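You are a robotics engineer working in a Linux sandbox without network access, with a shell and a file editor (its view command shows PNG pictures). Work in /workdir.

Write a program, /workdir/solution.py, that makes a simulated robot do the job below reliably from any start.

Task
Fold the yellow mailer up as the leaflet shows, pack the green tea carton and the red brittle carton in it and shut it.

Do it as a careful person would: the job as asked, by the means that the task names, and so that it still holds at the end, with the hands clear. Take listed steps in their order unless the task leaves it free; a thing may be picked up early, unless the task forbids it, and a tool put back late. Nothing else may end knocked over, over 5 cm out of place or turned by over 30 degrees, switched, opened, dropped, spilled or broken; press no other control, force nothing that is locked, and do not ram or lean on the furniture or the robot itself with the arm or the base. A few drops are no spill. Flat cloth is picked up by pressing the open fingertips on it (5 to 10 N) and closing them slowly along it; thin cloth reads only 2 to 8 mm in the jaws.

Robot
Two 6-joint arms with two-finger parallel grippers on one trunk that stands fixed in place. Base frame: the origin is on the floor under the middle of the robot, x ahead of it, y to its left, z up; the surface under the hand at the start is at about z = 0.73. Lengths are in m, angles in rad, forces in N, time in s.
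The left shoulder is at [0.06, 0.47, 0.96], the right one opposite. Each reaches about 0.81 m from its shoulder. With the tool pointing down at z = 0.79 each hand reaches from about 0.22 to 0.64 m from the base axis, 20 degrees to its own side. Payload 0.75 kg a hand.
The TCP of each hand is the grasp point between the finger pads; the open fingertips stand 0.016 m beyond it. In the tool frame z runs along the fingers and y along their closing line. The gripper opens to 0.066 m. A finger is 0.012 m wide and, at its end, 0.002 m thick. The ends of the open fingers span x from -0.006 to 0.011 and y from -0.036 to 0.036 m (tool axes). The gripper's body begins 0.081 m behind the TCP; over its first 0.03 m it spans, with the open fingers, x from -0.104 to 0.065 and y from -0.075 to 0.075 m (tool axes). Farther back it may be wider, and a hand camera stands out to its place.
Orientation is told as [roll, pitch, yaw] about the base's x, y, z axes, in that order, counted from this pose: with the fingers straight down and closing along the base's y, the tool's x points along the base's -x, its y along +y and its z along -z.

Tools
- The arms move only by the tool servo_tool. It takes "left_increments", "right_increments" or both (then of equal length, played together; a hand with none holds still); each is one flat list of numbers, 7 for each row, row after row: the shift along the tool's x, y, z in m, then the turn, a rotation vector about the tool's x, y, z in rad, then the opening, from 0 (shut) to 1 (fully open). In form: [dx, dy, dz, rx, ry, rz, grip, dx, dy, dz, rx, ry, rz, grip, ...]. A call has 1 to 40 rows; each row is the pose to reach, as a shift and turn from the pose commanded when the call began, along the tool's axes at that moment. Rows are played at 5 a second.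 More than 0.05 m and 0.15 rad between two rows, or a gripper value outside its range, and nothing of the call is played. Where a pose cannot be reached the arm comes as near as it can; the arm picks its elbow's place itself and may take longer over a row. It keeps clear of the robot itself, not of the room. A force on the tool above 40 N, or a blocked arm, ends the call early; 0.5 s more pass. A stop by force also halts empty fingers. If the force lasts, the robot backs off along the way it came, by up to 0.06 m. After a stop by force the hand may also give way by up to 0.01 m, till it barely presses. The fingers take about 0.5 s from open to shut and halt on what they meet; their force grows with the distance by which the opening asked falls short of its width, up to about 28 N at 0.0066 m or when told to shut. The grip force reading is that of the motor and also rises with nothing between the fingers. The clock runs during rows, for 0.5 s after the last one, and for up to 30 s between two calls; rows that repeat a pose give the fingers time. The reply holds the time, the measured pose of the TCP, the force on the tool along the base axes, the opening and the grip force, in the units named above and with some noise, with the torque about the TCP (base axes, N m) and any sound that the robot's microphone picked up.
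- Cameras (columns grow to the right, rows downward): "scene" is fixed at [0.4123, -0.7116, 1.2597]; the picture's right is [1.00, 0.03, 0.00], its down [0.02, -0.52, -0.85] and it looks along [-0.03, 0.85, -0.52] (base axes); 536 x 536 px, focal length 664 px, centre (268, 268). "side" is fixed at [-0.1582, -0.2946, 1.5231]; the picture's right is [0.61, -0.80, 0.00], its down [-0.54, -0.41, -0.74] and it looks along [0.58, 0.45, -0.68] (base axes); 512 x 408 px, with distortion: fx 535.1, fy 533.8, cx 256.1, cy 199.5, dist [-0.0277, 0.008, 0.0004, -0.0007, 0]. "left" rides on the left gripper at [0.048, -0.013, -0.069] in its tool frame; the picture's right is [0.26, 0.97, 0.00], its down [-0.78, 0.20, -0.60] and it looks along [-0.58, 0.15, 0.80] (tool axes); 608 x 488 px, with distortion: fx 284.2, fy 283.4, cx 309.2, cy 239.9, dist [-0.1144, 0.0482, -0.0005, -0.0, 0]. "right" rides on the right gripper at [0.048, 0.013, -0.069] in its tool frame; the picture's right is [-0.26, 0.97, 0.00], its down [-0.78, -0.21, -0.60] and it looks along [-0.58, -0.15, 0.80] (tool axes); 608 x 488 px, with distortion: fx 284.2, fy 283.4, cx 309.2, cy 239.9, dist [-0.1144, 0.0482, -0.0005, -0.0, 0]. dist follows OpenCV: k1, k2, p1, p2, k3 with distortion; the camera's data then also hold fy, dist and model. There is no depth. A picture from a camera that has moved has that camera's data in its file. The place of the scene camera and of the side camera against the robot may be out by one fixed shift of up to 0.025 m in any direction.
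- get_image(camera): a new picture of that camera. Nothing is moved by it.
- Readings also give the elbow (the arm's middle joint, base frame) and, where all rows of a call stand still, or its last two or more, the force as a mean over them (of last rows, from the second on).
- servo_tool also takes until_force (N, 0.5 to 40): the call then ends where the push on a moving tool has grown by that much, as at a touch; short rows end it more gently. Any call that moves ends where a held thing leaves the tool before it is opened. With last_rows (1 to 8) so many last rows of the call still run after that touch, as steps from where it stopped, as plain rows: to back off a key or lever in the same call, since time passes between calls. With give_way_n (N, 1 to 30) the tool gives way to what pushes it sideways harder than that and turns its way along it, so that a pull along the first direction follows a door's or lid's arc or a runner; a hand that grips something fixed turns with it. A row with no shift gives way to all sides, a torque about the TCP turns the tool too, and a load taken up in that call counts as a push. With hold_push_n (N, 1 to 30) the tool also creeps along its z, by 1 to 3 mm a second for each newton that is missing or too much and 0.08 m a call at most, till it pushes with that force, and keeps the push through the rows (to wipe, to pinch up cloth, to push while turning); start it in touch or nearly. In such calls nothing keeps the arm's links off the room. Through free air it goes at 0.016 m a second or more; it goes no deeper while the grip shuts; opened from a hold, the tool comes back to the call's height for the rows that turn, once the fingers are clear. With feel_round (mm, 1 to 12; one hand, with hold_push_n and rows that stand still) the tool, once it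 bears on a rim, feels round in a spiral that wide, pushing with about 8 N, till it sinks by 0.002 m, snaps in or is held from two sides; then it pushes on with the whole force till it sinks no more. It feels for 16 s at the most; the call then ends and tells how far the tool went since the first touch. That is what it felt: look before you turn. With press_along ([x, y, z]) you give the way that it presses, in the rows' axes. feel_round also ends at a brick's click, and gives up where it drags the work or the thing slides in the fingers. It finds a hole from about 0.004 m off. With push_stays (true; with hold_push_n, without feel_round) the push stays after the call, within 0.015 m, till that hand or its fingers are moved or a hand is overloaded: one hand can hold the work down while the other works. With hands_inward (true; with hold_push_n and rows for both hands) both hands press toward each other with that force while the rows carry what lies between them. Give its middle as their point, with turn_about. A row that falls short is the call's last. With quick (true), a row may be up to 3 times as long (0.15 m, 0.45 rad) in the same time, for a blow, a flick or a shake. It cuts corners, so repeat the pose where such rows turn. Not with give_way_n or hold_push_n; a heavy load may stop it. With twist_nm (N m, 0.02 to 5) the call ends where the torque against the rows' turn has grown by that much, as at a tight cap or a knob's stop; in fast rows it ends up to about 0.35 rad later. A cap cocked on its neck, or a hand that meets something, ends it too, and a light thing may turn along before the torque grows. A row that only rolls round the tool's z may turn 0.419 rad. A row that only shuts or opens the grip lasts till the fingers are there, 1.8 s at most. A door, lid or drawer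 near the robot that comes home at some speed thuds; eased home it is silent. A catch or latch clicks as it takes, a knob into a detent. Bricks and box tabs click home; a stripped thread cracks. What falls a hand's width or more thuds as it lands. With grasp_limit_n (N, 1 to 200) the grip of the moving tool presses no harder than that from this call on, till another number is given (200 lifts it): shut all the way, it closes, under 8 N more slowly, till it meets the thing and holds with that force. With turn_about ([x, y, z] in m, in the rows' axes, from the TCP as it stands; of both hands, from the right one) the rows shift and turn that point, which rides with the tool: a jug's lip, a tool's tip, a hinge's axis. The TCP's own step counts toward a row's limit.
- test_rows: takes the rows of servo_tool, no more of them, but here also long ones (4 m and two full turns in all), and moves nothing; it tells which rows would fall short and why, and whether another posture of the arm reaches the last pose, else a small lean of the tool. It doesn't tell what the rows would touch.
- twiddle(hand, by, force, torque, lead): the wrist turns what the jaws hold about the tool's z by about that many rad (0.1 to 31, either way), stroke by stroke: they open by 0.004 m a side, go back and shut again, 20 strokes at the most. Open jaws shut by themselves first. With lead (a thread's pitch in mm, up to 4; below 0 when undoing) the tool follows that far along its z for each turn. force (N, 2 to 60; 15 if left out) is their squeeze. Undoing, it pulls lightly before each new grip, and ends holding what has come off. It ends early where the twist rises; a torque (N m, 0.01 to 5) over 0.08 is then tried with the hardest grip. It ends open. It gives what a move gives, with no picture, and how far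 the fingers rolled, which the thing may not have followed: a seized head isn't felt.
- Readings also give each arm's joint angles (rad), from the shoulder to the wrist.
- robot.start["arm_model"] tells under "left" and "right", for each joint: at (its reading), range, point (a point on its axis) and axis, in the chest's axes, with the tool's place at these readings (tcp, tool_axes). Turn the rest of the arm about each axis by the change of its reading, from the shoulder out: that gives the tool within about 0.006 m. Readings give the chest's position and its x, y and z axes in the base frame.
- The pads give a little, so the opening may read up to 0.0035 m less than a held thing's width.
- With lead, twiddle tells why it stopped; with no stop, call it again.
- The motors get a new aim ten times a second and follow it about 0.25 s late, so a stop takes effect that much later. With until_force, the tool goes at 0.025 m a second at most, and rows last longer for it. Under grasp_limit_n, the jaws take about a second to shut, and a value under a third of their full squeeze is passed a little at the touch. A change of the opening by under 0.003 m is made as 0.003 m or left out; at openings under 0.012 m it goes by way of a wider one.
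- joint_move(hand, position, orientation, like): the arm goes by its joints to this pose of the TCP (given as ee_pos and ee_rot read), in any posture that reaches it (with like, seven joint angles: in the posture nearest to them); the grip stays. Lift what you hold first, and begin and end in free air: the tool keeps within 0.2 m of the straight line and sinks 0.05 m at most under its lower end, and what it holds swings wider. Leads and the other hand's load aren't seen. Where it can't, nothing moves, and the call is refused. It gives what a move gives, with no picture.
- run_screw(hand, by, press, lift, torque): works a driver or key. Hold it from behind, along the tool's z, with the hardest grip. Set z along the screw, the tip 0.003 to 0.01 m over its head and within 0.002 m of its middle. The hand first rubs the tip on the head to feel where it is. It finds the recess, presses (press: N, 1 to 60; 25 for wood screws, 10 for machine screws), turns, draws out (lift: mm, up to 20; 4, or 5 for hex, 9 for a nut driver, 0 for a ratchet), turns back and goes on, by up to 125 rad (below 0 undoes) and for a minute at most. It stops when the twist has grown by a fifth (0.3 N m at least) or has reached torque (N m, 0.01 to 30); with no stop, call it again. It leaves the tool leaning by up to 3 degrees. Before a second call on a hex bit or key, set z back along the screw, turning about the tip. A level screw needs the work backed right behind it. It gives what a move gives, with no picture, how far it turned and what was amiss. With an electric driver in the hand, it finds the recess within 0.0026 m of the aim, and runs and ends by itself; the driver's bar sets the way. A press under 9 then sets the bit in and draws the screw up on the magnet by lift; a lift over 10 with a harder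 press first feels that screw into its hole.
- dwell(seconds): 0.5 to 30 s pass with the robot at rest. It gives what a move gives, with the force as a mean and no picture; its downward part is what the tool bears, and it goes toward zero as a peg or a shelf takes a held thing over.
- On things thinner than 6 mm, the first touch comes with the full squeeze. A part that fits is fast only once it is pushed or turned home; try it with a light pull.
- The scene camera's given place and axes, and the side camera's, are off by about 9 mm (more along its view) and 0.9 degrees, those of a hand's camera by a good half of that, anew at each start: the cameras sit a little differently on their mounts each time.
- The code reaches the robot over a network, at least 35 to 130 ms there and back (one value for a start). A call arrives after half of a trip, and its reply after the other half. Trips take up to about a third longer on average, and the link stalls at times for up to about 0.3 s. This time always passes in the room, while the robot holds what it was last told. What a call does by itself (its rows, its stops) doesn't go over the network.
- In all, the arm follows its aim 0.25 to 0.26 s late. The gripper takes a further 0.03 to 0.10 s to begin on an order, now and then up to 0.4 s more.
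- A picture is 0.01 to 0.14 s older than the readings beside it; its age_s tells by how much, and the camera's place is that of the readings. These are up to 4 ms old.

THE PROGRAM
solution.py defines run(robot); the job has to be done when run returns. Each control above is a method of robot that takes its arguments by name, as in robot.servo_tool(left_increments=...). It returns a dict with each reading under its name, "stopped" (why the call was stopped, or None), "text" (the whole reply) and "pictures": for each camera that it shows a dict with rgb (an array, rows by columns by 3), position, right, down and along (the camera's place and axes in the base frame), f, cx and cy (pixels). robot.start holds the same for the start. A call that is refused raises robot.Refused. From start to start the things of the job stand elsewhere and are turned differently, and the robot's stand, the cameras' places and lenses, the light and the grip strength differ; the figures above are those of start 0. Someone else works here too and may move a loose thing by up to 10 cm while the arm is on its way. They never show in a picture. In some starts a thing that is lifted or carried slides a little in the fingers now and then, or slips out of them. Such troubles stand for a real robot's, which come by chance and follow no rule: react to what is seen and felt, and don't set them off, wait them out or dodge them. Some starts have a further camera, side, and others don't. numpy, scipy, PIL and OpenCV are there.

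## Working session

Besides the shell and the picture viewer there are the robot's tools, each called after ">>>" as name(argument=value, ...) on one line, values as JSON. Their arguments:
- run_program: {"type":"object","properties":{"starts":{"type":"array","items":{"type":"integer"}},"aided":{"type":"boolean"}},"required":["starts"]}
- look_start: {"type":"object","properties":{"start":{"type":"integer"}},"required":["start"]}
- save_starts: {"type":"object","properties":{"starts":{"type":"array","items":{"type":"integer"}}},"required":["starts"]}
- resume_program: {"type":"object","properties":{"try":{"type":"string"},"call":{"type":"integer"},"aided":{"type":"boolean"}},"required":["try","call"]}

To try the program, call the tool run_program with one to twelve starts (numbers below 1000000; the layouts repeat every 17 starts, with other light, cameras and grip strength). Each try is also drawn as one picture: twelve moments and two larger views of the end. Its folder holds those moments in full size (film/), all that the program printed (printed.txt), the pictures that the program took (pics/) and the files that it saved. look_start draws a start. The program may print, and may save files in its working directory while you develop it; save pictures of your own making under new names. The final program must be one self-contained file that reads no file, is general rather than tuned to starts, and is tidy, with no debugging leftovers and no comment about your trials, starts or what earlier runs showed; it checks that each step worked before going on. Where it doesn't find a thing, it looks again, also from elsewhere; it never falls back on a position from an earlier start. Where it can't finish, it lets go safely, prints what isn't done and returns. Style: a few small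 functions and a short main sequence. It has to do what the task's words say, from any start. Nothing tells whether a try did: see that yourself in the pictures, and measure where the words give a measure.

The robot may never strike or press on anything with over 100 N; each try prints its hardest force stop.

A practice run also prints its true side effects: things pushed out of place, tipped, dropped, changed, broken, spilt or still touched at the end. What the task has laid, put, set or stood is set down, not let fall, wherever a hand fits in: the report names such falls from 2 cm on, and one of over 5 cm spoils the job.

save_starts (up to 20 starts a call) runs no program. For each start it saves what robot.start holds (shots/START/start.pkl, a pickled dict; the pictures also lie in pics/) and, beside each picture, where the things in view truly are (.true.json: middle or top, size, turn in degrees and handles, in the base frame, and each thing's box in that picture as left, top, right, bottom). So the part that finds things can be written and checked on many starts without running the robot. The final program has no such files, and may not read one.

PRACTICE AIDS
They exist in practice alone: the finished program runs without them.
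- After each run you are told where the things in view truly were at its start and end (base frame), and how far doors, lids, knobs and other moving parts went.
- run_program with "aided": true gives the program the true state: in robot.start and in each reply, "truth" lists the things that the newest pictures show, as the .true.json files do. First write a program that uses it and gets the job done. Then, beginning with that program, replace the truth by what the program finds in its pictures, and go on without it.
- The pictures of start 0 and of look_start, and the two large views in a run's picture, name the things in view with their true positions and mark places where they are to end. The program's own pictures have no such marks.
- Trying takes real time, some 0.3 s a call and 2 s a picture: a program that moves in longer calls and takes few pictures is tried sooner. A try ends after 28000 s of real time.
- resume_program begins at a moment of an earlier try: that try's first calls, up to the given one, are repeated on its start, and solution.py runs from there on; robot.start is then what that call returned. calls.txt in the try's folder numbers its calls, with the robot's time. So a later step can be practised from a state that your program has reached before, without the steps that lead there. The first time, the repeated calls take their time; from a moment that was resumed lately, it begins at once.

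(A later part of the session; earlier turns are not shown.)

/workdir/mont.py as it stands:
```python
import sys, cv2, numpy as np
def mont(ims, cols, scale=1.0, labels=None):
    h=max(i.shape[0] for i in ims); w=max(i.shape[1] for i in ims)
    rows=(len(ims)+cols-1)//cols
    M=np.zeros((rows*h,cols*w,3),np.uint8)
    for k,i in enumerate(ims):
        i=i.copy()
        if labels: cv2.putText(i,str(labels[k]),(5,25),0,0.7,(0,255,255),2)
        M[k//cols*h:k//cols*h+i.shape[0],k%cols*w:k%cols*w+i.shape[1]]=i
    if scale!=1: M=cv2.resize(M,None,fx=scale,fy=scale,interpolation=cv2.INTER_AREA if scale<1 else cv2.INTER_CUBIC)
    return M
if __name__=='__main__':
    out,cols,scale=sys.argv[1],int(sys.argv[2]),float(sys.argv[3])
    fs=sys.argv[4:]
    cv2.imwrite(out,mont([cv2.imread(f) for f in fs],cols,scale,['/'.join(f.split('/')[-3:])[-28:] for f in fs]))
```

View /workdir/v/a.png

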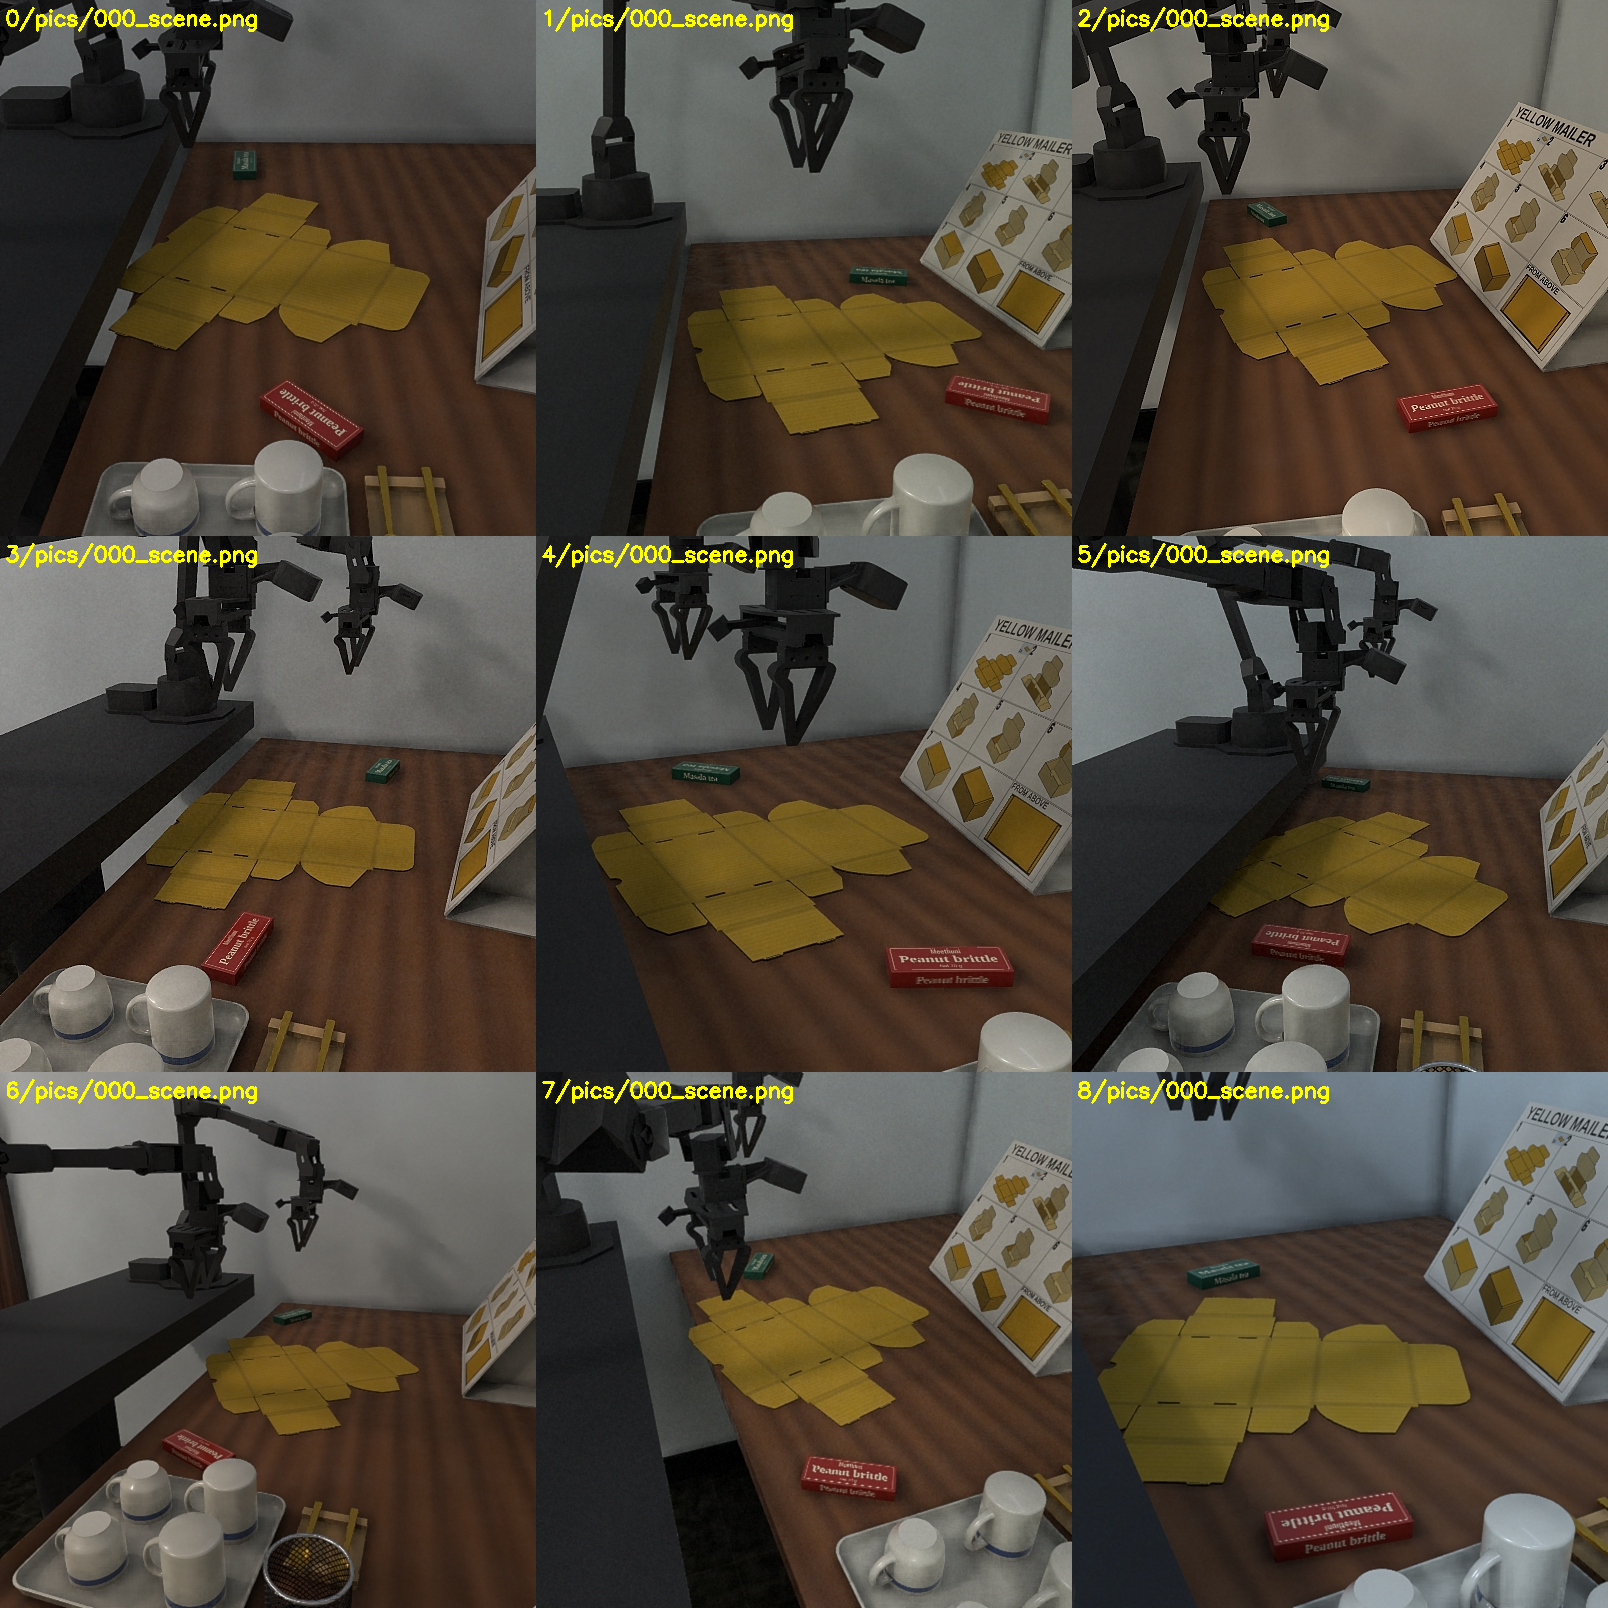

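View /workdir/v/b.png

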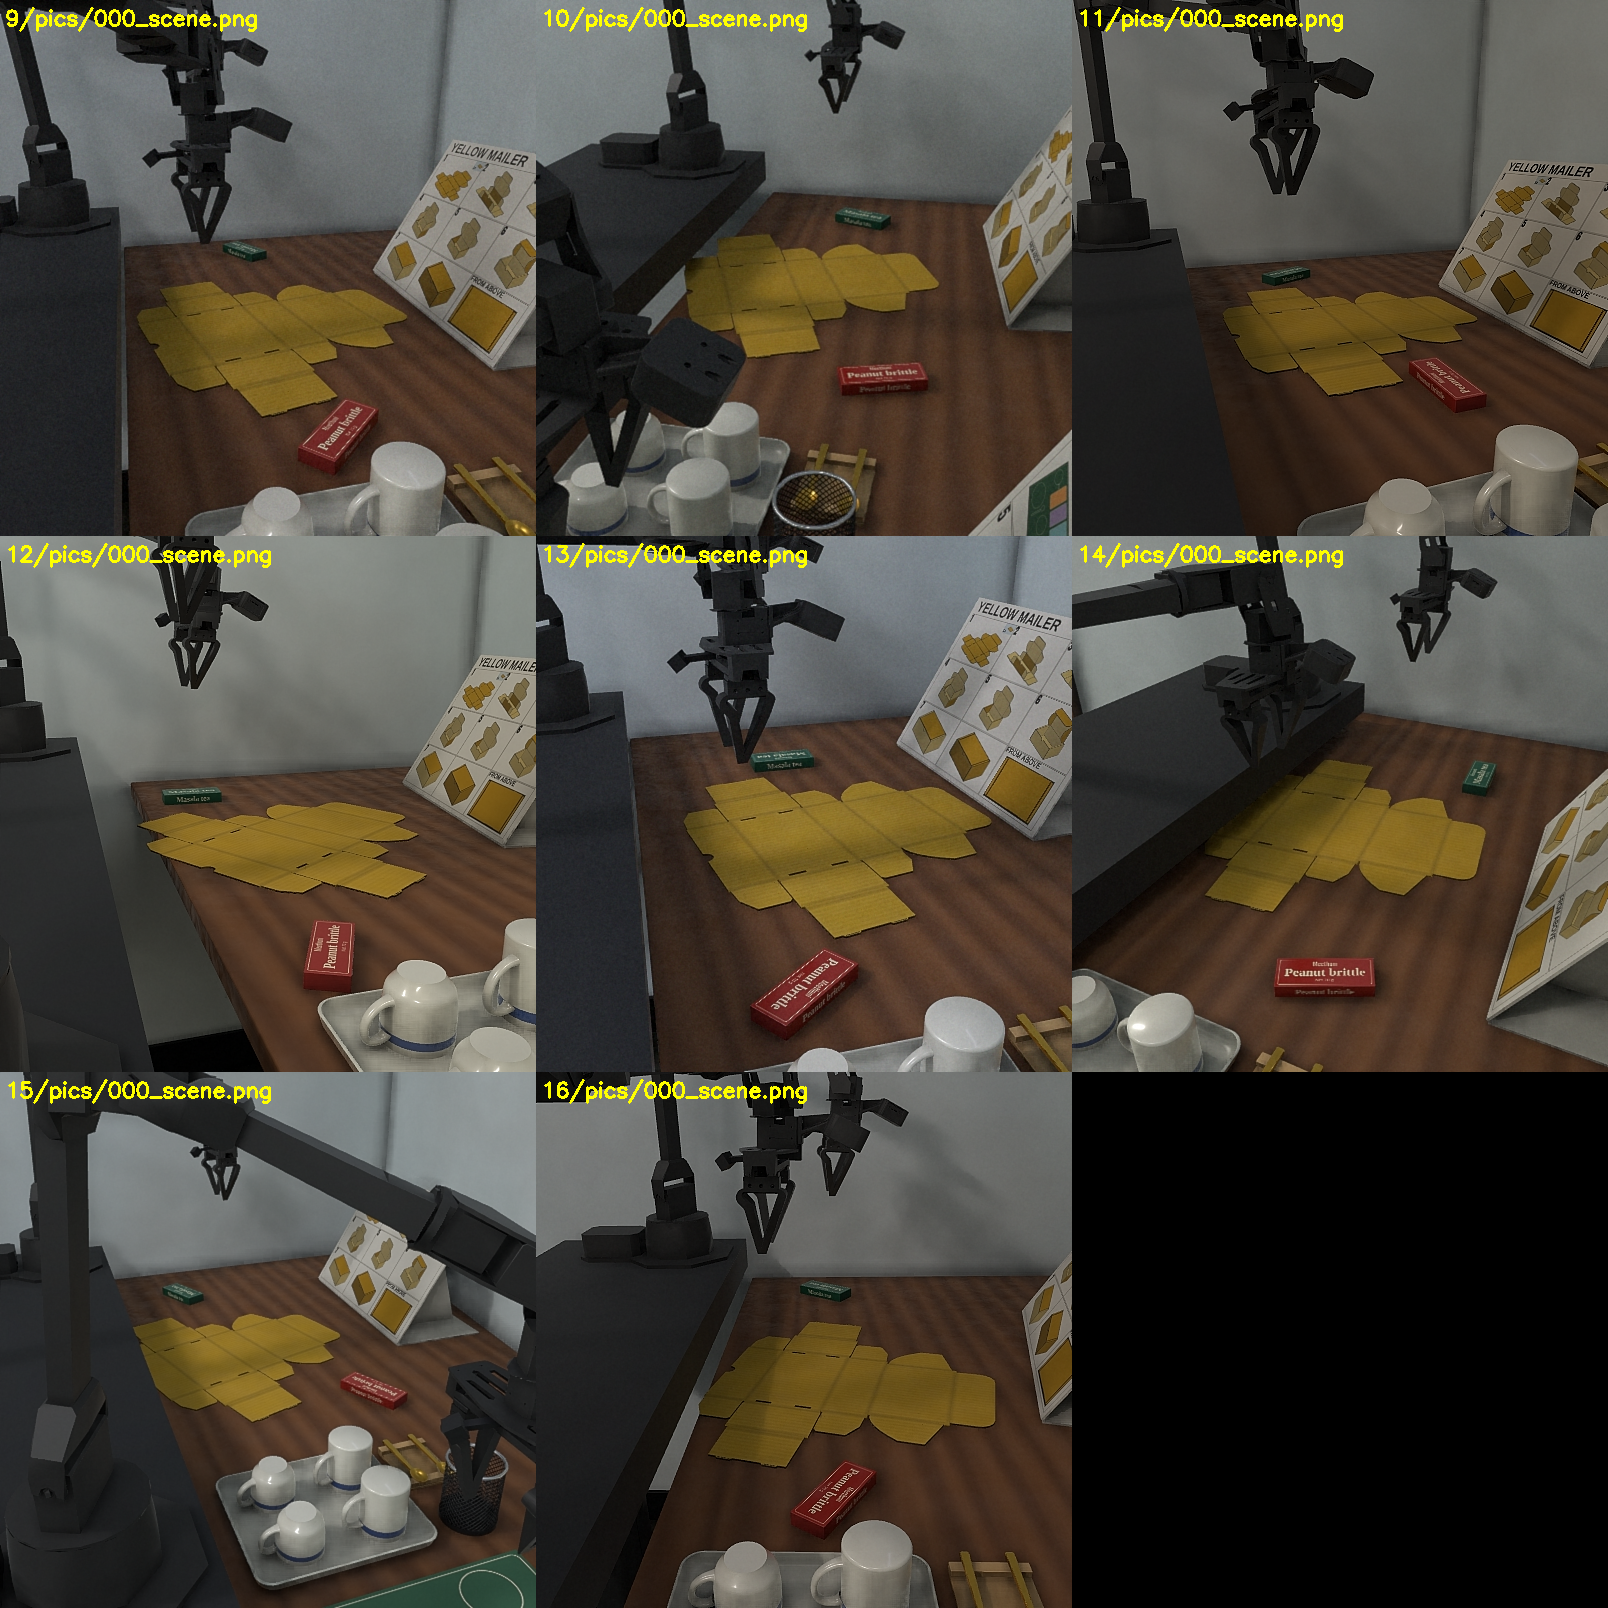

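View /workdir/v/c.png

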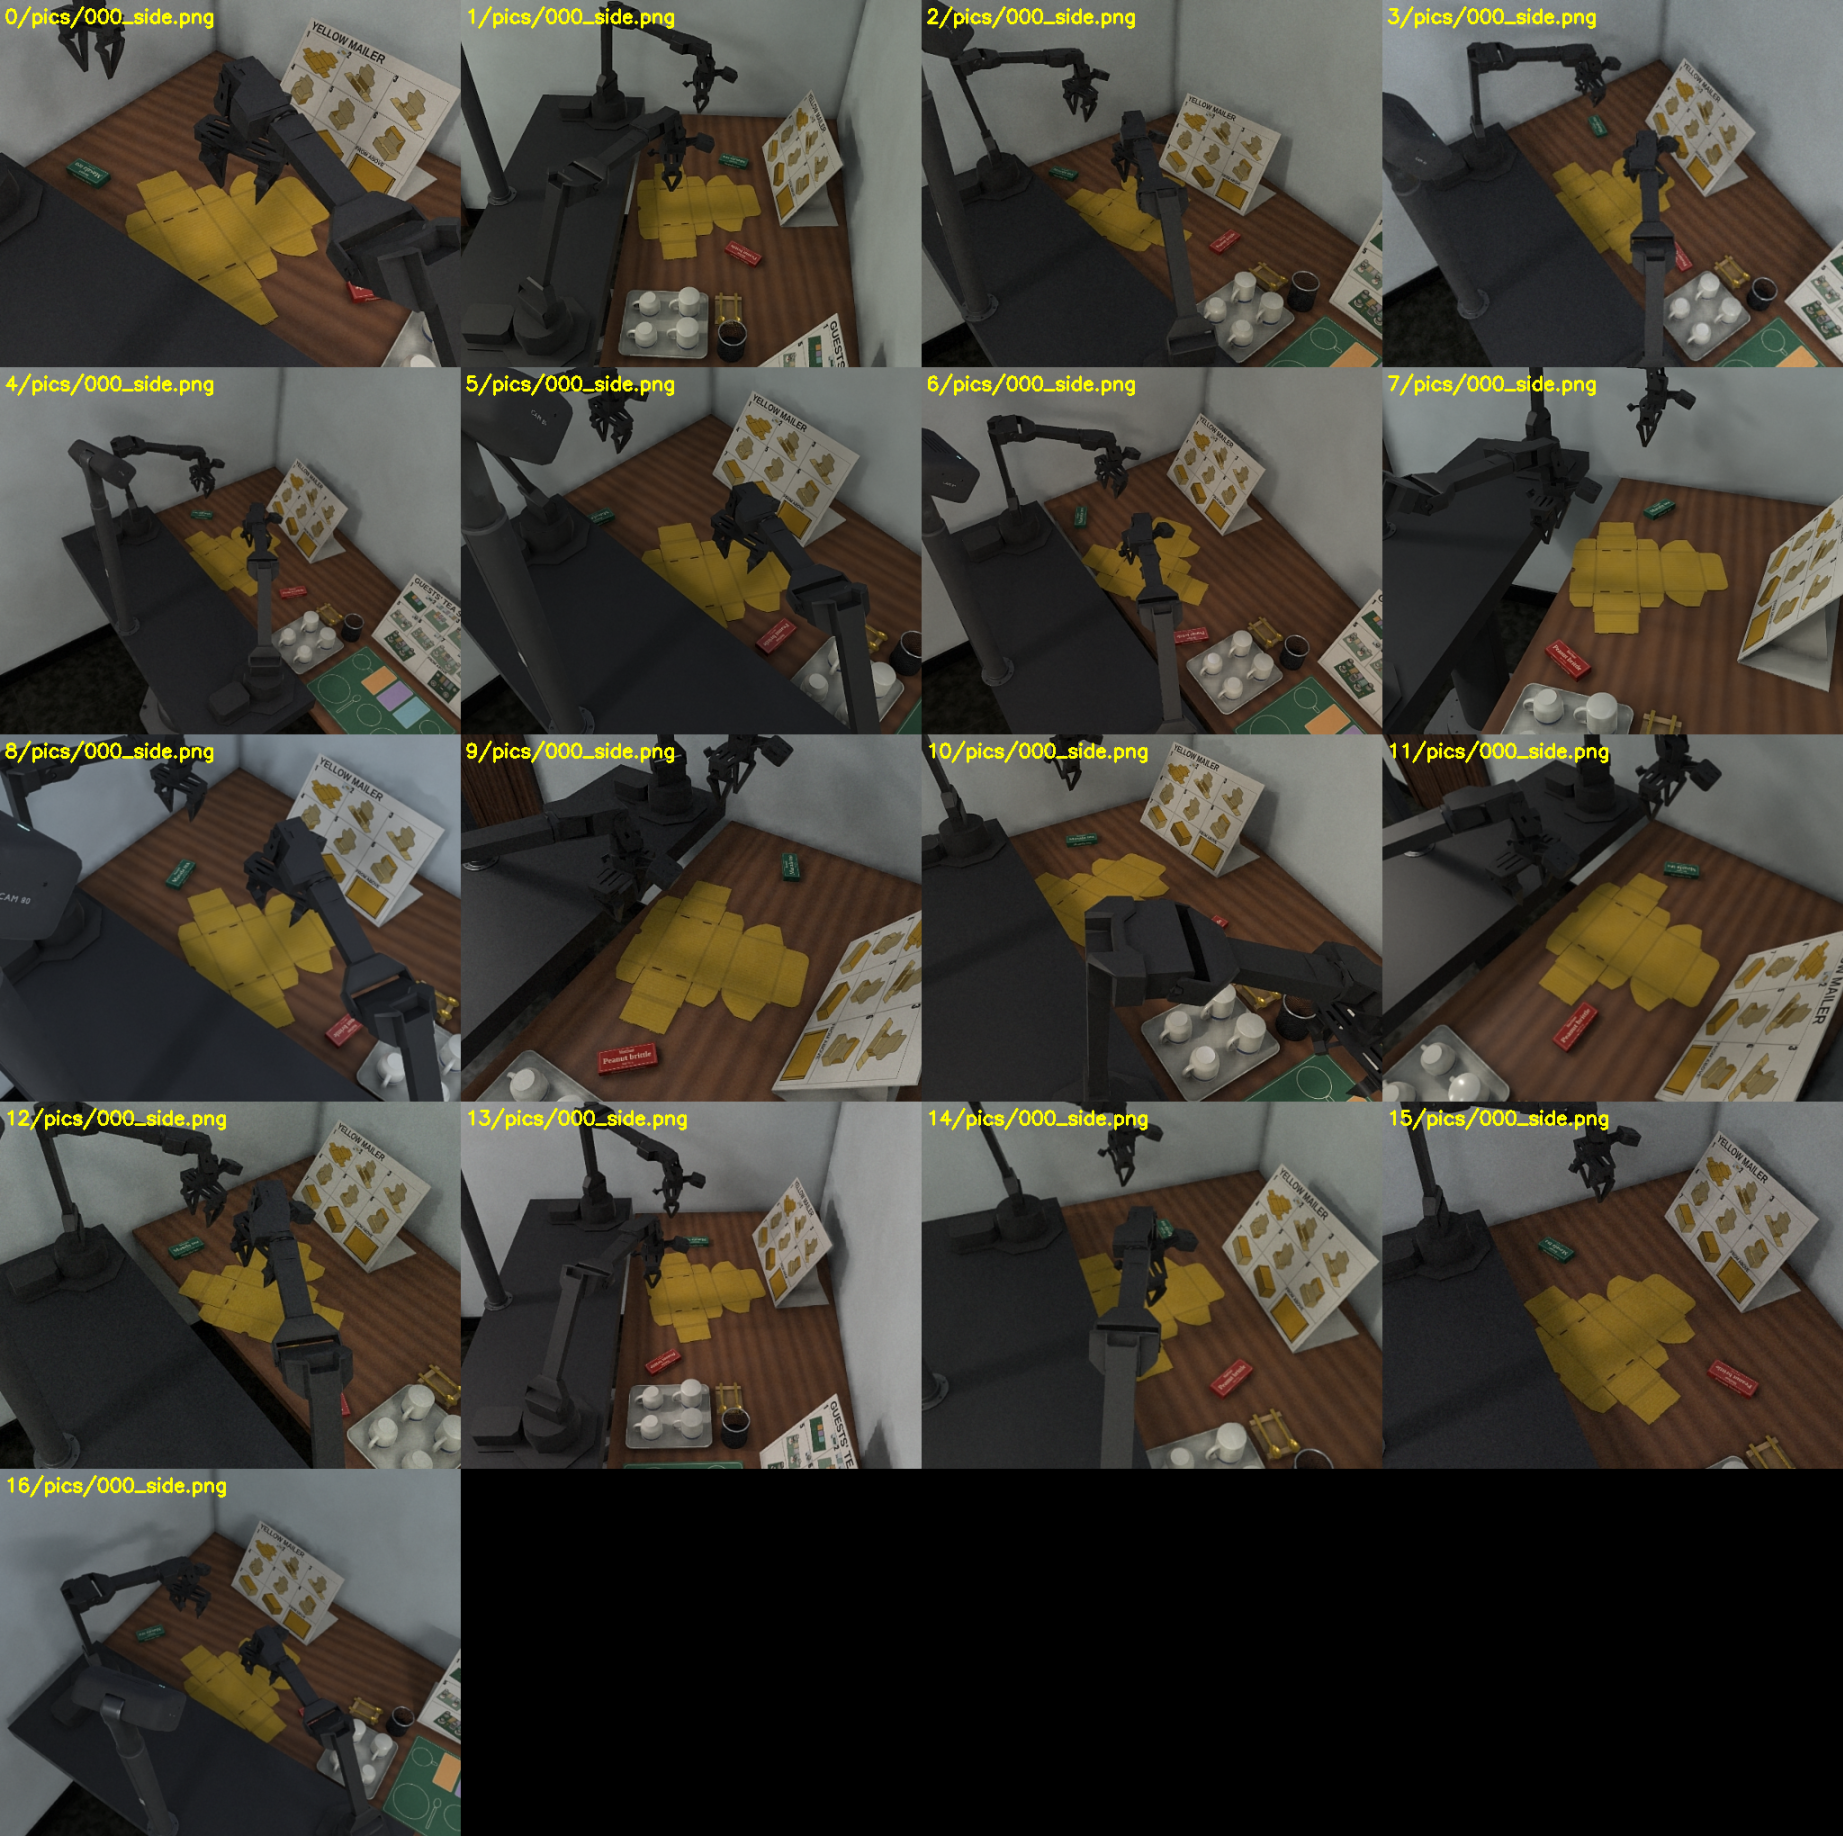

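```bash
cd /workdir; mkdir -p src; cat > src/base0.py <<'E'
import numpy as np, cv2, pickle, time
from scipy.spatial.transform import Rotation as Rot
np.set_printoptions(precision=4, suppress=True, linewidth=200)
R0 = np.diag([-1., 1., -1.])
def rpy(r, p, y): return Rot.from_euler('xyz', [r, p, y]).as_matrix() @ R0
def to_rpy(R): return Rot.from_matrix(R @ R0).as_euler('xyz')
class Bot:
    def __init__(s, robot):
        s.r = robot; s.last = robot.start
        s.cmd = {h: s.read(h) for h in ('left', 'right')}
        s.grip = {h: robot.start[h+'_width']/0.066 for h in ('left', 'right')}
        s.log = []
    def read(s, h): return np.array(s.last[h+'_ee_pos']), rpy(*s.last[h+'_ee_rot'])
    def go(s, h, p, R=None, g=None, v=0.03, w=0.12, hold=0, **kw):
        p0, Ra = s.cmd[h]; p = np.array(p, float); R = Ra if R is None else R
        g = s.grip[h] if g is None else g
        d = Ra.T @ (p - p0); rv = Rot.from_matrix(Ra.T @ R).as_rotvec()
        n = int(max(1, np.ceil(np.linalg.norm(d)/v), np.ceil(np.linalg.norm(rv)/w)))
        if n + hold > 40:
            s.go(h, (p+p0)/2, Ra @ Rot.from_rotvec(rv/2).as_matrix(), g, v, w, **kw)
            return s.go(h, p, R, g, v, w, hold, **kw)
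        rows = []
        for k in list(range(1, n+1)) + [n]*hold: rows += list(d*k/n) + list(rv*k/n) + [min(1., g)]
        s.last = s.r.servo_tool(**{h+'_increments': [float(x) for x in rows]}, **kw)
        s.cmd[h] = (p, R); s.grip[h] = g
        pm, Rm = s.read(h)
        print(h, 'go', p, 'err', (pm-p)*1000, 'rot', np.degrees(Rot.from_matrix(Rm@R.T).as_rotvec()), 'F', s.last[h+'_contact_force'], s.last['stopped'], 'q', s.last[h+'_joint angles'])
        return s.last
    def pic(s, c):
        r = s.r.get_image(camera=c); s.log.append(r); return r
    def save(s): pickle.dump(s.log, open('log.pkl', 'wb'))
E
cat > src/e1.py <<'E'
def run(robot):
    b = Bot(robot)
    r = b.go('right', [0.33, -0.2, 1.0], rpy(0,0,0))
    print(r['text']); print(r.keys(), r['pictures'].keys())
    b.go('left', [0.50, 0.30, 1.0], rpy(0,-0.4,-0.2))
    r = b.pic('left'); print(r['text']); print(r.keys()); print(r.get('truth'))
    for y in (0.36, 0.25, 0.14):
        for z in (0.97, 0.90, 0.83):
            b.go('left', [0.60+(z-0.83)*0.5, y, z], rpy(0,-0.5,-0.15))
            b.pic('left')
    b.go('left', [0.45, 0.2, 0.95], rpy(0,0,0))
    b.pic('left'); b.pic('scene'); b.pic('side')
    b.save()
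E
cat src/base0.py src/e1.py > solution.py; grep -o '"name": "[^"]*leaflet"[^}]*' shots/*/pics/*.true.json | head
```

```text
shots/10/pics/000_left.true.json:"name": "tea setting leaflet", "centre": [0.674, -0.695, 0.863], "size": [0.42, 0.193, 0.265], "yaw": -90.0, "tilt": 0, "foot_top_z": [0.73, 0.995]
shots/10/pics/000_right.true.json:"name": "tea setting leaflet", "centre": [0.674, -0.695, 0.863], "size": [0.42, 0.193, 0.265], "yaw": -90.0, "tilt": 0, "foot_top_z": [0.73, 0.995], "box": [130, 232, 549, 493]
shots/10/pics/000_scene.true.json:"name": "tea setting leaflet", "centre": [0.674, -0.695, 0.863], "size": [0.42, 0.193, 0.265], "yaw": -90.0, "tilt": 0, "foot_top_z": [0.73, 0.995], "box": [433, 430, 536, 536]
shots/10/pics/000_side.true.json:"name": "tea setting leaflet", "centre": [0.674, -0.695, 0.863], "size": [0.42, 0.193, 0.265], "yaw": -90.0, "tilt": 0, "foot_top_z": [0.73, 0.995], "box": [464, 251, 520, 373]
shots/15/pics/000_left.true.json:"name": "tea setting leaflet", "centre": [0.674, -0.695, 0.863], "size": [0.42, 0.193, 0.265], "yaw": -90.0, "tilt": 0, "foot_top_z": [0.73, 0.995]
shots/15/pics/000_right.true.json:"name": "tea setting leaflet", "centre": [0.674, -0.695, 0.863], "size": [0.42, 0.193, 0.265], "yaw": -90.0, "tilt": 0, "foot_top_z": [0.73, 0.995], "box": [133, 244, 538, 492]
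shots/15/pics/000_scene.true.json:"name": "tea setting leaflet", "centre": [0.674, -0.695, 0.863], "size": [0.42, 0.193, 0.265], "yaw": -90.0, "tilt": 0, "foot_top_z": [0.73, 0.995]
shots/15/pics/000_side.true.json:"name": "tea setting leaflet", "centre": [0.674, -0.695, 0.863], "size": [0.42, 0.193, 0.265], "yaw": -90.0, "tilt": 0, "foot_top_z": [0.73, 0.995]
```

>>> run_program(starts=[7], aided=true)

```text
start 7: the program ran to its end; ended at 20 s after 25 calls; force stops 0; side effects: none; picture: runs/002_start7/film.png
truly, at the start (base frame, m): yellow mailer middle [0.402, 0.142, 0.731], turned -75.0 degrees; green tea carton middle [0.455, 0.463, 0.739], turned 60.0 degrees; yellow mailer inside top [0.406, 0.143, 0.733], turned -75.0 degrees; red brittle carton middle [0.383, -0.189, 0.738], turned -31.0 degrees; yellow mailer right front ear middle [0.348, 0.008, 0.731], turned to -0.0 degrees (shut 90.0, open 0.0); yellow mailer front wall middle [0.317, 0.118, 0.731], turned to 0.0 degrees (shut 90.0, open 0.0); yellow mailer right outer wall middle [0.436, 0.02, 0.731], turned to -0.0 degrees (shut 90.0, open 0.0); yellow mailer right wall top middle [0.445, -0.014, 0.731], turned to 0.0 degrees (shut 90.0, open 0.0); yellow mailer right inner wall middle [0.455, -0.048, 0.731], turned to 0.0 degrees (shut 90.0, open 0.0); yellow mailer left inner wall middle [0.35, 0.332, 0.731], turned to 0.0 degrees (shut 90.0, open 0.0); yellow mailer left wall top middle [0.359, 0.298, 0.731], turned to 0.0 degrees (shut 90.0, open 0.0); yellow mailer left front ear middle [0.287, 0.229, 0.731], turned to -0.0 degrees (shut 90.0, open 0.0); yellow mailer left back ear middle [0.456, 0.276, 0.731], turned to 0.0 degrees (shut 90.0, open 0.0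); yellow mailer right back ear middle [0.517, 0.054, 0.731], turned to 0.0 degrees (shut 90.0, open 0.0); yellow mailer left outer wall middle [0.369, 0.263, 0.731], turned to -0.0 degrees (shut 90.0, open 0.0); yellow mailer left lid wing middle [0.544, 0.291, 0.731], turned to -0.0 degrees (shut 90.0, open 0.0)
truly, at the end (base frame, m): yellow mailer middle [0.402, 0.142, 0.731], turned -75.0 degrees; green tea carton middle [0.455, 0.463, 0.739], turned 60.0 degrees; yellow mailer inside top [0.406, 0.143, 0.733], turned -75.0 degrees; red brittle carton middle [0.383, -0.189, 0.738], turned -31.0 degrees; yellow mailer left back ear middle [0.456, 0.276, 0.731], turned to 0.0 degrees (shut 90.0, open 0.0); yellow mailer back wall middle [0.488, 0.166, 0.731], turned to -0.0 degrees (shut 90.0, open 0.0); yellow mailer left outer wall middle [0.369, 0.263, 0.731], turned to -0.0 degrees (shut 90.0, open 0.0); yellow mailer left wall top middle [0.359, 0.298, 0.731], turned to 0.0 degrees (shut 90.0, open 0.0); yellow mailer left lid wing middle [0.544, 0.291, 0.731], turned to -0.0 degrees (shut 90.0, open 0.0); yellow mailer lid middle [0.572, 0.189, 0.731], turned to -0.0 degrees (shut 90.0, open 0.0); yellow mailer left inner wall middle [0.35, 0.332, 0.731], turned to 0.0 degrees (shut 90.0, open 0.0); yellow mailer left front ear middle [0.287, 0.229, 0.731], turned to -0.0 degrees (shut 90.0, open 0.0); yellow mailer front wall middle [0.317, 0.118, 0.731], turned to 0.0 degrees (shut 90.0, open 0.0); yellow mailer right back ear middle [0.517, 0.054, 0.731], turned to 0.0 degrees (shut 90.0, open 0.0); banded cup middle [0.382, -0.324, 0.762], turned -174.0 degrees; yellow mailer right outer wall middle [0.436, 0.02, 0.731], turned to -0.0 degrees (shut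 90.0, open 0.0)
truly, parts that move: yellow mailer right front ear turns from 90 (shut) to 0 (open) degrees: -0 at the start, -0 to -0 on the way, -0 at the end; yellow mailer front wall turns from 90 (shut) to 0 (open) degrees: 0 at the start, 0 to 0 on the way, 0 at the end; yellow mailer right outer wall turns from 90 (shut) to 0 (open) degrees: -0 at the start, -0 to -0 on the way, -0 at the end; yellow mailer right wall top turns from 90 (shut) to 0 (open) degrees: 0 at the start, 0 to 0 on the way, 0 at the end; yellow mailer right inner wall turns from 90 (shut) to 0 (open) degrees: 0 at the start, 0 to 0 on the way, 0 at the end; yellow mailer left inner wall turns from 90 (shut) to 0 (open) degrees: 0 at the start, 0 to 0 on the way, 0 at the end; yellow mailer left wall top turns from 90 (shut) to 0 (open) degrees: 0 at the start, 0 to 0 on the way, 0 at the end; yellow mailer left front ear turns from 90 (shut) to 0 (open) degrees: -0 at the start, -0 to -0 on the way, -0 at the end
, {'name': 'banded mug', 'centre': [0.489, -0.324, 0.77], 'size': [0.084, 0.058, 0.072], 'yaw': -174.0, 'tilt': 180, 'foot_top_z': [0.734, 0.806]}, {'name': 'yellow mailer left inner wall', 'centre': [0.35, 0.332, 0.731], 'handles': [[0.343, 0.355, 0.731]], 'moves': 'turns', 'axis': [0.96, 0.27, 0.0], 'pivot': [0.358, 0.301, 0.731], 'now': 0.0, 'shut_open': [90.0, 0.0]}, {'name': 'yellow mailer tuck flap', 'centre': [0.653, 0.211, 0.731], 'handles': [[0.673, 0.217, 0.731]], 'moves': 'turns', 'axis': [0.27, -0.96, 0.0], 'pivot': [0.625, 0.203, 0.731], 'now': -0.0, 'shut_open': [90.0, 0.0]}, {'name': 'banded cup', 'centre': [0.382, -0.416, 0.762], 'size': [0.08, 0.058, 0.055], 'yaw': 177.0, 'tilt': 180, 'foot_top_z': [0.734, 0.789]}, {'name': 'yellow mailer right inner wall', 'centre':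 [0.455, -0.048, 0.731], 'handles': [[0.461, -0.072, 0.731]], 'moves': 'turns', 'axis': [-0.96, -0.27, 0.0], 'pivot': [0.446, -0.017, 0.731], 'now': 0.0, 'shut_open': [90.0, 0.0]}]
left go [0.67 0.36 0.97] err [-3.2 -0.7 -2.4] rot [ 0.1124  0.7363 -0.1719] F [-13.8, 1.5, -3.0] None q [0.185, 0.627, 0.0, 1.023, -0.019, 1.005, 0.038]
left go [0.635 0.36  0.9  ] err [  1.2   2.2 -12.2] rot [0.1111 1.4317 0.1755] F [13.2, -1.2, -2.8] None q [0.19, 0.59, 0.0, 1.36, -0.028, 0.719, 0.058]
left go [0.6  0.36 0.83] err [ 3.2  0.5 -2.2] rot [-0.1487  0.3696  0.1772] F [5.3, -0.5, 0.3] None q [0.209, 0.583, 0.0, 1.604, -0.061, 0.461, 0.11]
left go [0.67 0.25 0.97] err [ 1.6  0.  -2.6] rot [ 0.4364  0.5123 -0.2105] F [-15.4, 7.1, -2.5] None q [0.379, 0.813, 0.0, 0.686, -0.12, 1.166, 0.243]
left go [0.635 0.25  0.9  ] err [  2.2   1.9 -12.9] rot [0.8687 1.3153 0.0052] F [13.2, -4.8, -2.1] None q [0.401, 0.71, 0.0, 1.145, -0.166, 0.836, 0.33]
left go [0.6  0.25 0.83] err [ 1.5  4.3 -7.5] rot [0.6459 0.8869 0.1558] F [9.2, -3.3, -1.5] None q [0.426, 0.688, 0.0, 1.424, -0.25, 0.579, 0.454]
left go [0.67 0.14 0.97] err [-13.1  21.5 -28.3] rot [0.5163 0.3862 0.4173] F [-7.9, 5.2, -0.5] None q [0.532, 1.063, 0.0, 0.293, -0.192, 1.333, 0.389]
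left go [0.635 0.14  0.9  ] err [-12.4  22.7 -39.5] rot [ 1.1903  1.3792 -0.1212] F [14.4, -9.7, -2.3] None q [0.56, 0.862, 0.0, 0.951, -0.251, 0.911, 0.517]
left go [0.6  0.14 0.83] err [-11.3  24.3 -38.2] rot [1.2435 1.082  0.0496] F [11.3, -7.3, -5.1] None q [0.593, 0.85, 0.0, 1.222, -0.347, 0.668, 0.67]
left go [0.45 0.2  0.95] err [-11.4  18.  -33.2] rot [ 0.5731  0.0561 -0.2295] F [7.4, -6.1, -0.5] None q [0.59, 0.401, 0.0, 1.496, -0.007, 1.251, 0.588]
```

```bash
cd /workdir; ls runs/002_start7 runs/002_start7/*/; cut -c1-600 runs/002_start7/printed.txt | head -60; cat runs/002_start7/calls.txt | cut -c1-200 | head; python3 mont.py v/a.png 3 1 runs/002_start7/pics/*_left.png
```

```text
runs/002_start7:
calls.txt
film
film.png
log.pkl
pics
printed.txt
solution.py

runs/002_start7/film/:
00_0s.png
01_0s.png
02_6s.png
03_6s.png
04_12s.png
05_12s.png
06_18s.png
07_18s.png
08_20s.png
09_20s.png
10_20s.png
11_20s.png

runs/002_start7/pics/:
000_left.json
000_left.png
000_right.json
000_right.png
000_scene.json
000_scene.png
000_side.json
000_side.png
003_left.json
003_left.png
006_left.json
006_left.png
008_left.json
008_left.png
010_left.json
010_left.png
012_left.json
012_left.png
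015_left.json
015_left.png
017_left.json
017_left.png
019_left.json
019_left.png
021_left.json
021_left.png
024_left.json
024_left.png
026_left.json
026_left.png
027_scene.json
027_scene.png
028_side.json
028_side.png
right go [ 0.33 -0.2   1.  ] err [ 1.9  2.1 -1.2] rot [ 0.2293  0.1144 -0.1148] F [5.6, 7.0, 0.5] None q [0.784, 0.101, 0.0, 1.651, 0.005, 1.389, 0.784]
t: 2.2
left_ee_pos: [0.42, 0.3965, 1.01]
left_ee_rot: [0.003, 0.023, 0.0]
left_contact_force: [-2.9, 0.8, -0.6]
left_moment: [0.05, -0.1, 0.01]
left_width: 0.0659
left_finger_force: 0.0
left_joint angles: [0.201, 0.054, 0.0, 1.674, 0.002, 1.438, 0.199]
left_elbow: [0.1341, 0.455, 1.2562]
right_ee_pos: [0.3319, -0.1979, 0.9988]
right_ee_rot: [0.004, 0.002, -0.002]
right_contact_force: [5.6, 7.0, 0.5]
right_moment: [0.06, -0.09, -0.07]
right_width: 0.0659
right_finger_force: 0.0
right_joint angles: [0.784, 0.101, 0.0, 1.651, 0.005, 1.389, 0.784]
right_elbow: [0.123, -0.4069, 1.2519]
right joints allow a turn about the tool's z of: [2.269, -3.84]
chest position: [-0.0003, -0.0, 0.9602]
chest axes: [[1.0, 0.0, 0.0], [0.0, 1.0, 0.0], [0.0, 0.0, 1.0]]
dict_keys(['stopped', 'text', 't', 'left_ee_pos', 'left_ee_rot', 'left_contact_force', 'left_moment', 'left_width', 'left_finger_force', 'left_joint angles', 'left_elbow', 'right_ee_pos', 'right_ee_rot', 'right_contact_force', 'right_moment', 'right_width', 'right_finger_force', 'right_joint angles', 'right_elbow', "right joints allow a turn about the tool's z of", 'chest position', 'chest axes', 'truth', 'pictures']) dict_keys([])
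left go [0.5 0.3 1. ] err [-4.7  4.   0.8] rot [0.1356 0.674  0.1719] F [-7.7, 3.7, -2.2] None q [0.396, 0.133, 0.0, 1.653, -0.089, 0.977, 0.234]
taken
dict_keys(['stopped', 'text', 'taken', 'truth', 'pictures'])
[{'name': 'yellow mailer', 'centre': [0.402, 0.142, 0.731], 'size': [0.186, 0.113, 0.003], 'yaw': -75.0, 'tilt': 0, 'foot_top_z': [0.73, 0.733]}, {'name': 'green tea carton', 'centre': [0.455, 0.463, 0.739], 'size': [0.105, 0.044, 0.019], 'yaw': 60.0, 'tilt': 0, 'foot_top_z': [0.73, 0.749]}, {'name': 'yellow mailer inside', 'top': [0.406, 0.143, 0.733], 'size': [0.142, 0.086], 'yaw': -75.0}, {'name': 'red brittle carton', 'centre': [0.383, -0.189, 0.738], 'size': [0.11, 0.042, 0.017], 'yaw': -31.0, 'tilt': 0, 'foot_top_z': [0.73, 0.747]}, {'name': 'banded cup', 'centre': [0.382, -0.324, 0.762]
left go [0.67 0.36 0.97] err [-3.2 -0.7 -2.4] rot [ 0.1124  0.7363 -0.1719] F [-13.8, 1.5, -3.0] None q [0.185, 0.627, 0.0, 1.023, -0.019, 1.005, 0.038]
left go [0.635 0.36  0.9  ] err [  1.2   2.2 -12.2] rot [0.1111 1.4317 0.1755] F [13.2, -1.2, -2.8] None q [0.19, 0.59, 0.0, 1.36, -0.028, 0.719, 0.058]
left go [0.6  0.36 0.83] err [ 3.2  0.5 -2.2] rot [-0.1487  0.3696  0.1772] F [5.3, -0.5, 0.3] None q [0.209, 0.583, 0.0, 1.604, -0.061, 0.461, 0.11]
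left go [0.67 0.25 0.97] err [ 1.6  0.  -2.6] rot [ 0.4364  0.5123 -0.2105] F [-15.4, 7.1, -2.5] None q [0.379, 0.813, 0.0, 0.686, -0.12, 1.166, 0.243]
left go [0.635 0.25  0.9  ] err [  2.2   1.9 -12.9] rot [0.8687 1.3153 0.0052] F [13.2, -4.8, -2.1] None q [0.401, 0.71, 0.0, 1.145, -0.166, 0.836, 0.33]
left go [0.6  0.25 0.83] err [ 1.5  4.3 -7.5] rot [0.6459 0.8869 0.1558] F [9.2, -3.3, -1.5] None q [0.426, 0.688, 0.0, 1.424, -0.25, 0.579, 0.454]
left go [0.67 0.14 0.97] err [-13.1  21.5 -28.3] rot [0.5163 0.3862 0.4173] F [-7.9, 5.2, -0.5] None q [0.532, 1.063, 0.0, 0.293, -0.192, 1.333, 0.389]
left go [0.635 0.14  0.9  ] err [-12.4  22.7 -39.5] rot [ 1.1903  1.3792 -0.1212] F [14.4, -9.7, -2.3] None q [0.56, 0.862, 0.0, 0.951, -0.251, 0.911, 0.517]
left go [0.6  0.14 0.83] err [-11.3  24.3 -38.2] rot [1.2435 1.082  0.0496] F [11.3, -7.3, -5.1] None q [0.593, 0.85, 0.0, 1.222, -0.347, 0.668, 0.67]
left go [0.45 0.2  0.95] err [-11.4  18.  -33.2] rot [ 0.5731  0.0561 -0.2295] F [7.4, -6.1, -0.5] None q [0.59, 0.401, 0.0, 1.496, -0.007, 1.251, 0.588]
1 2.2 s servo_tool
2 3.8 s servo_tool
3 3.9 s get_image
4 5.9 s servo_tool
5 6.0 s get_image
6 7.2 s servo_tool
7 7.3 s get_image
8 8.5 s servo_tool
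9 8.6 s get_image
10 10.6 s servo_tool
```

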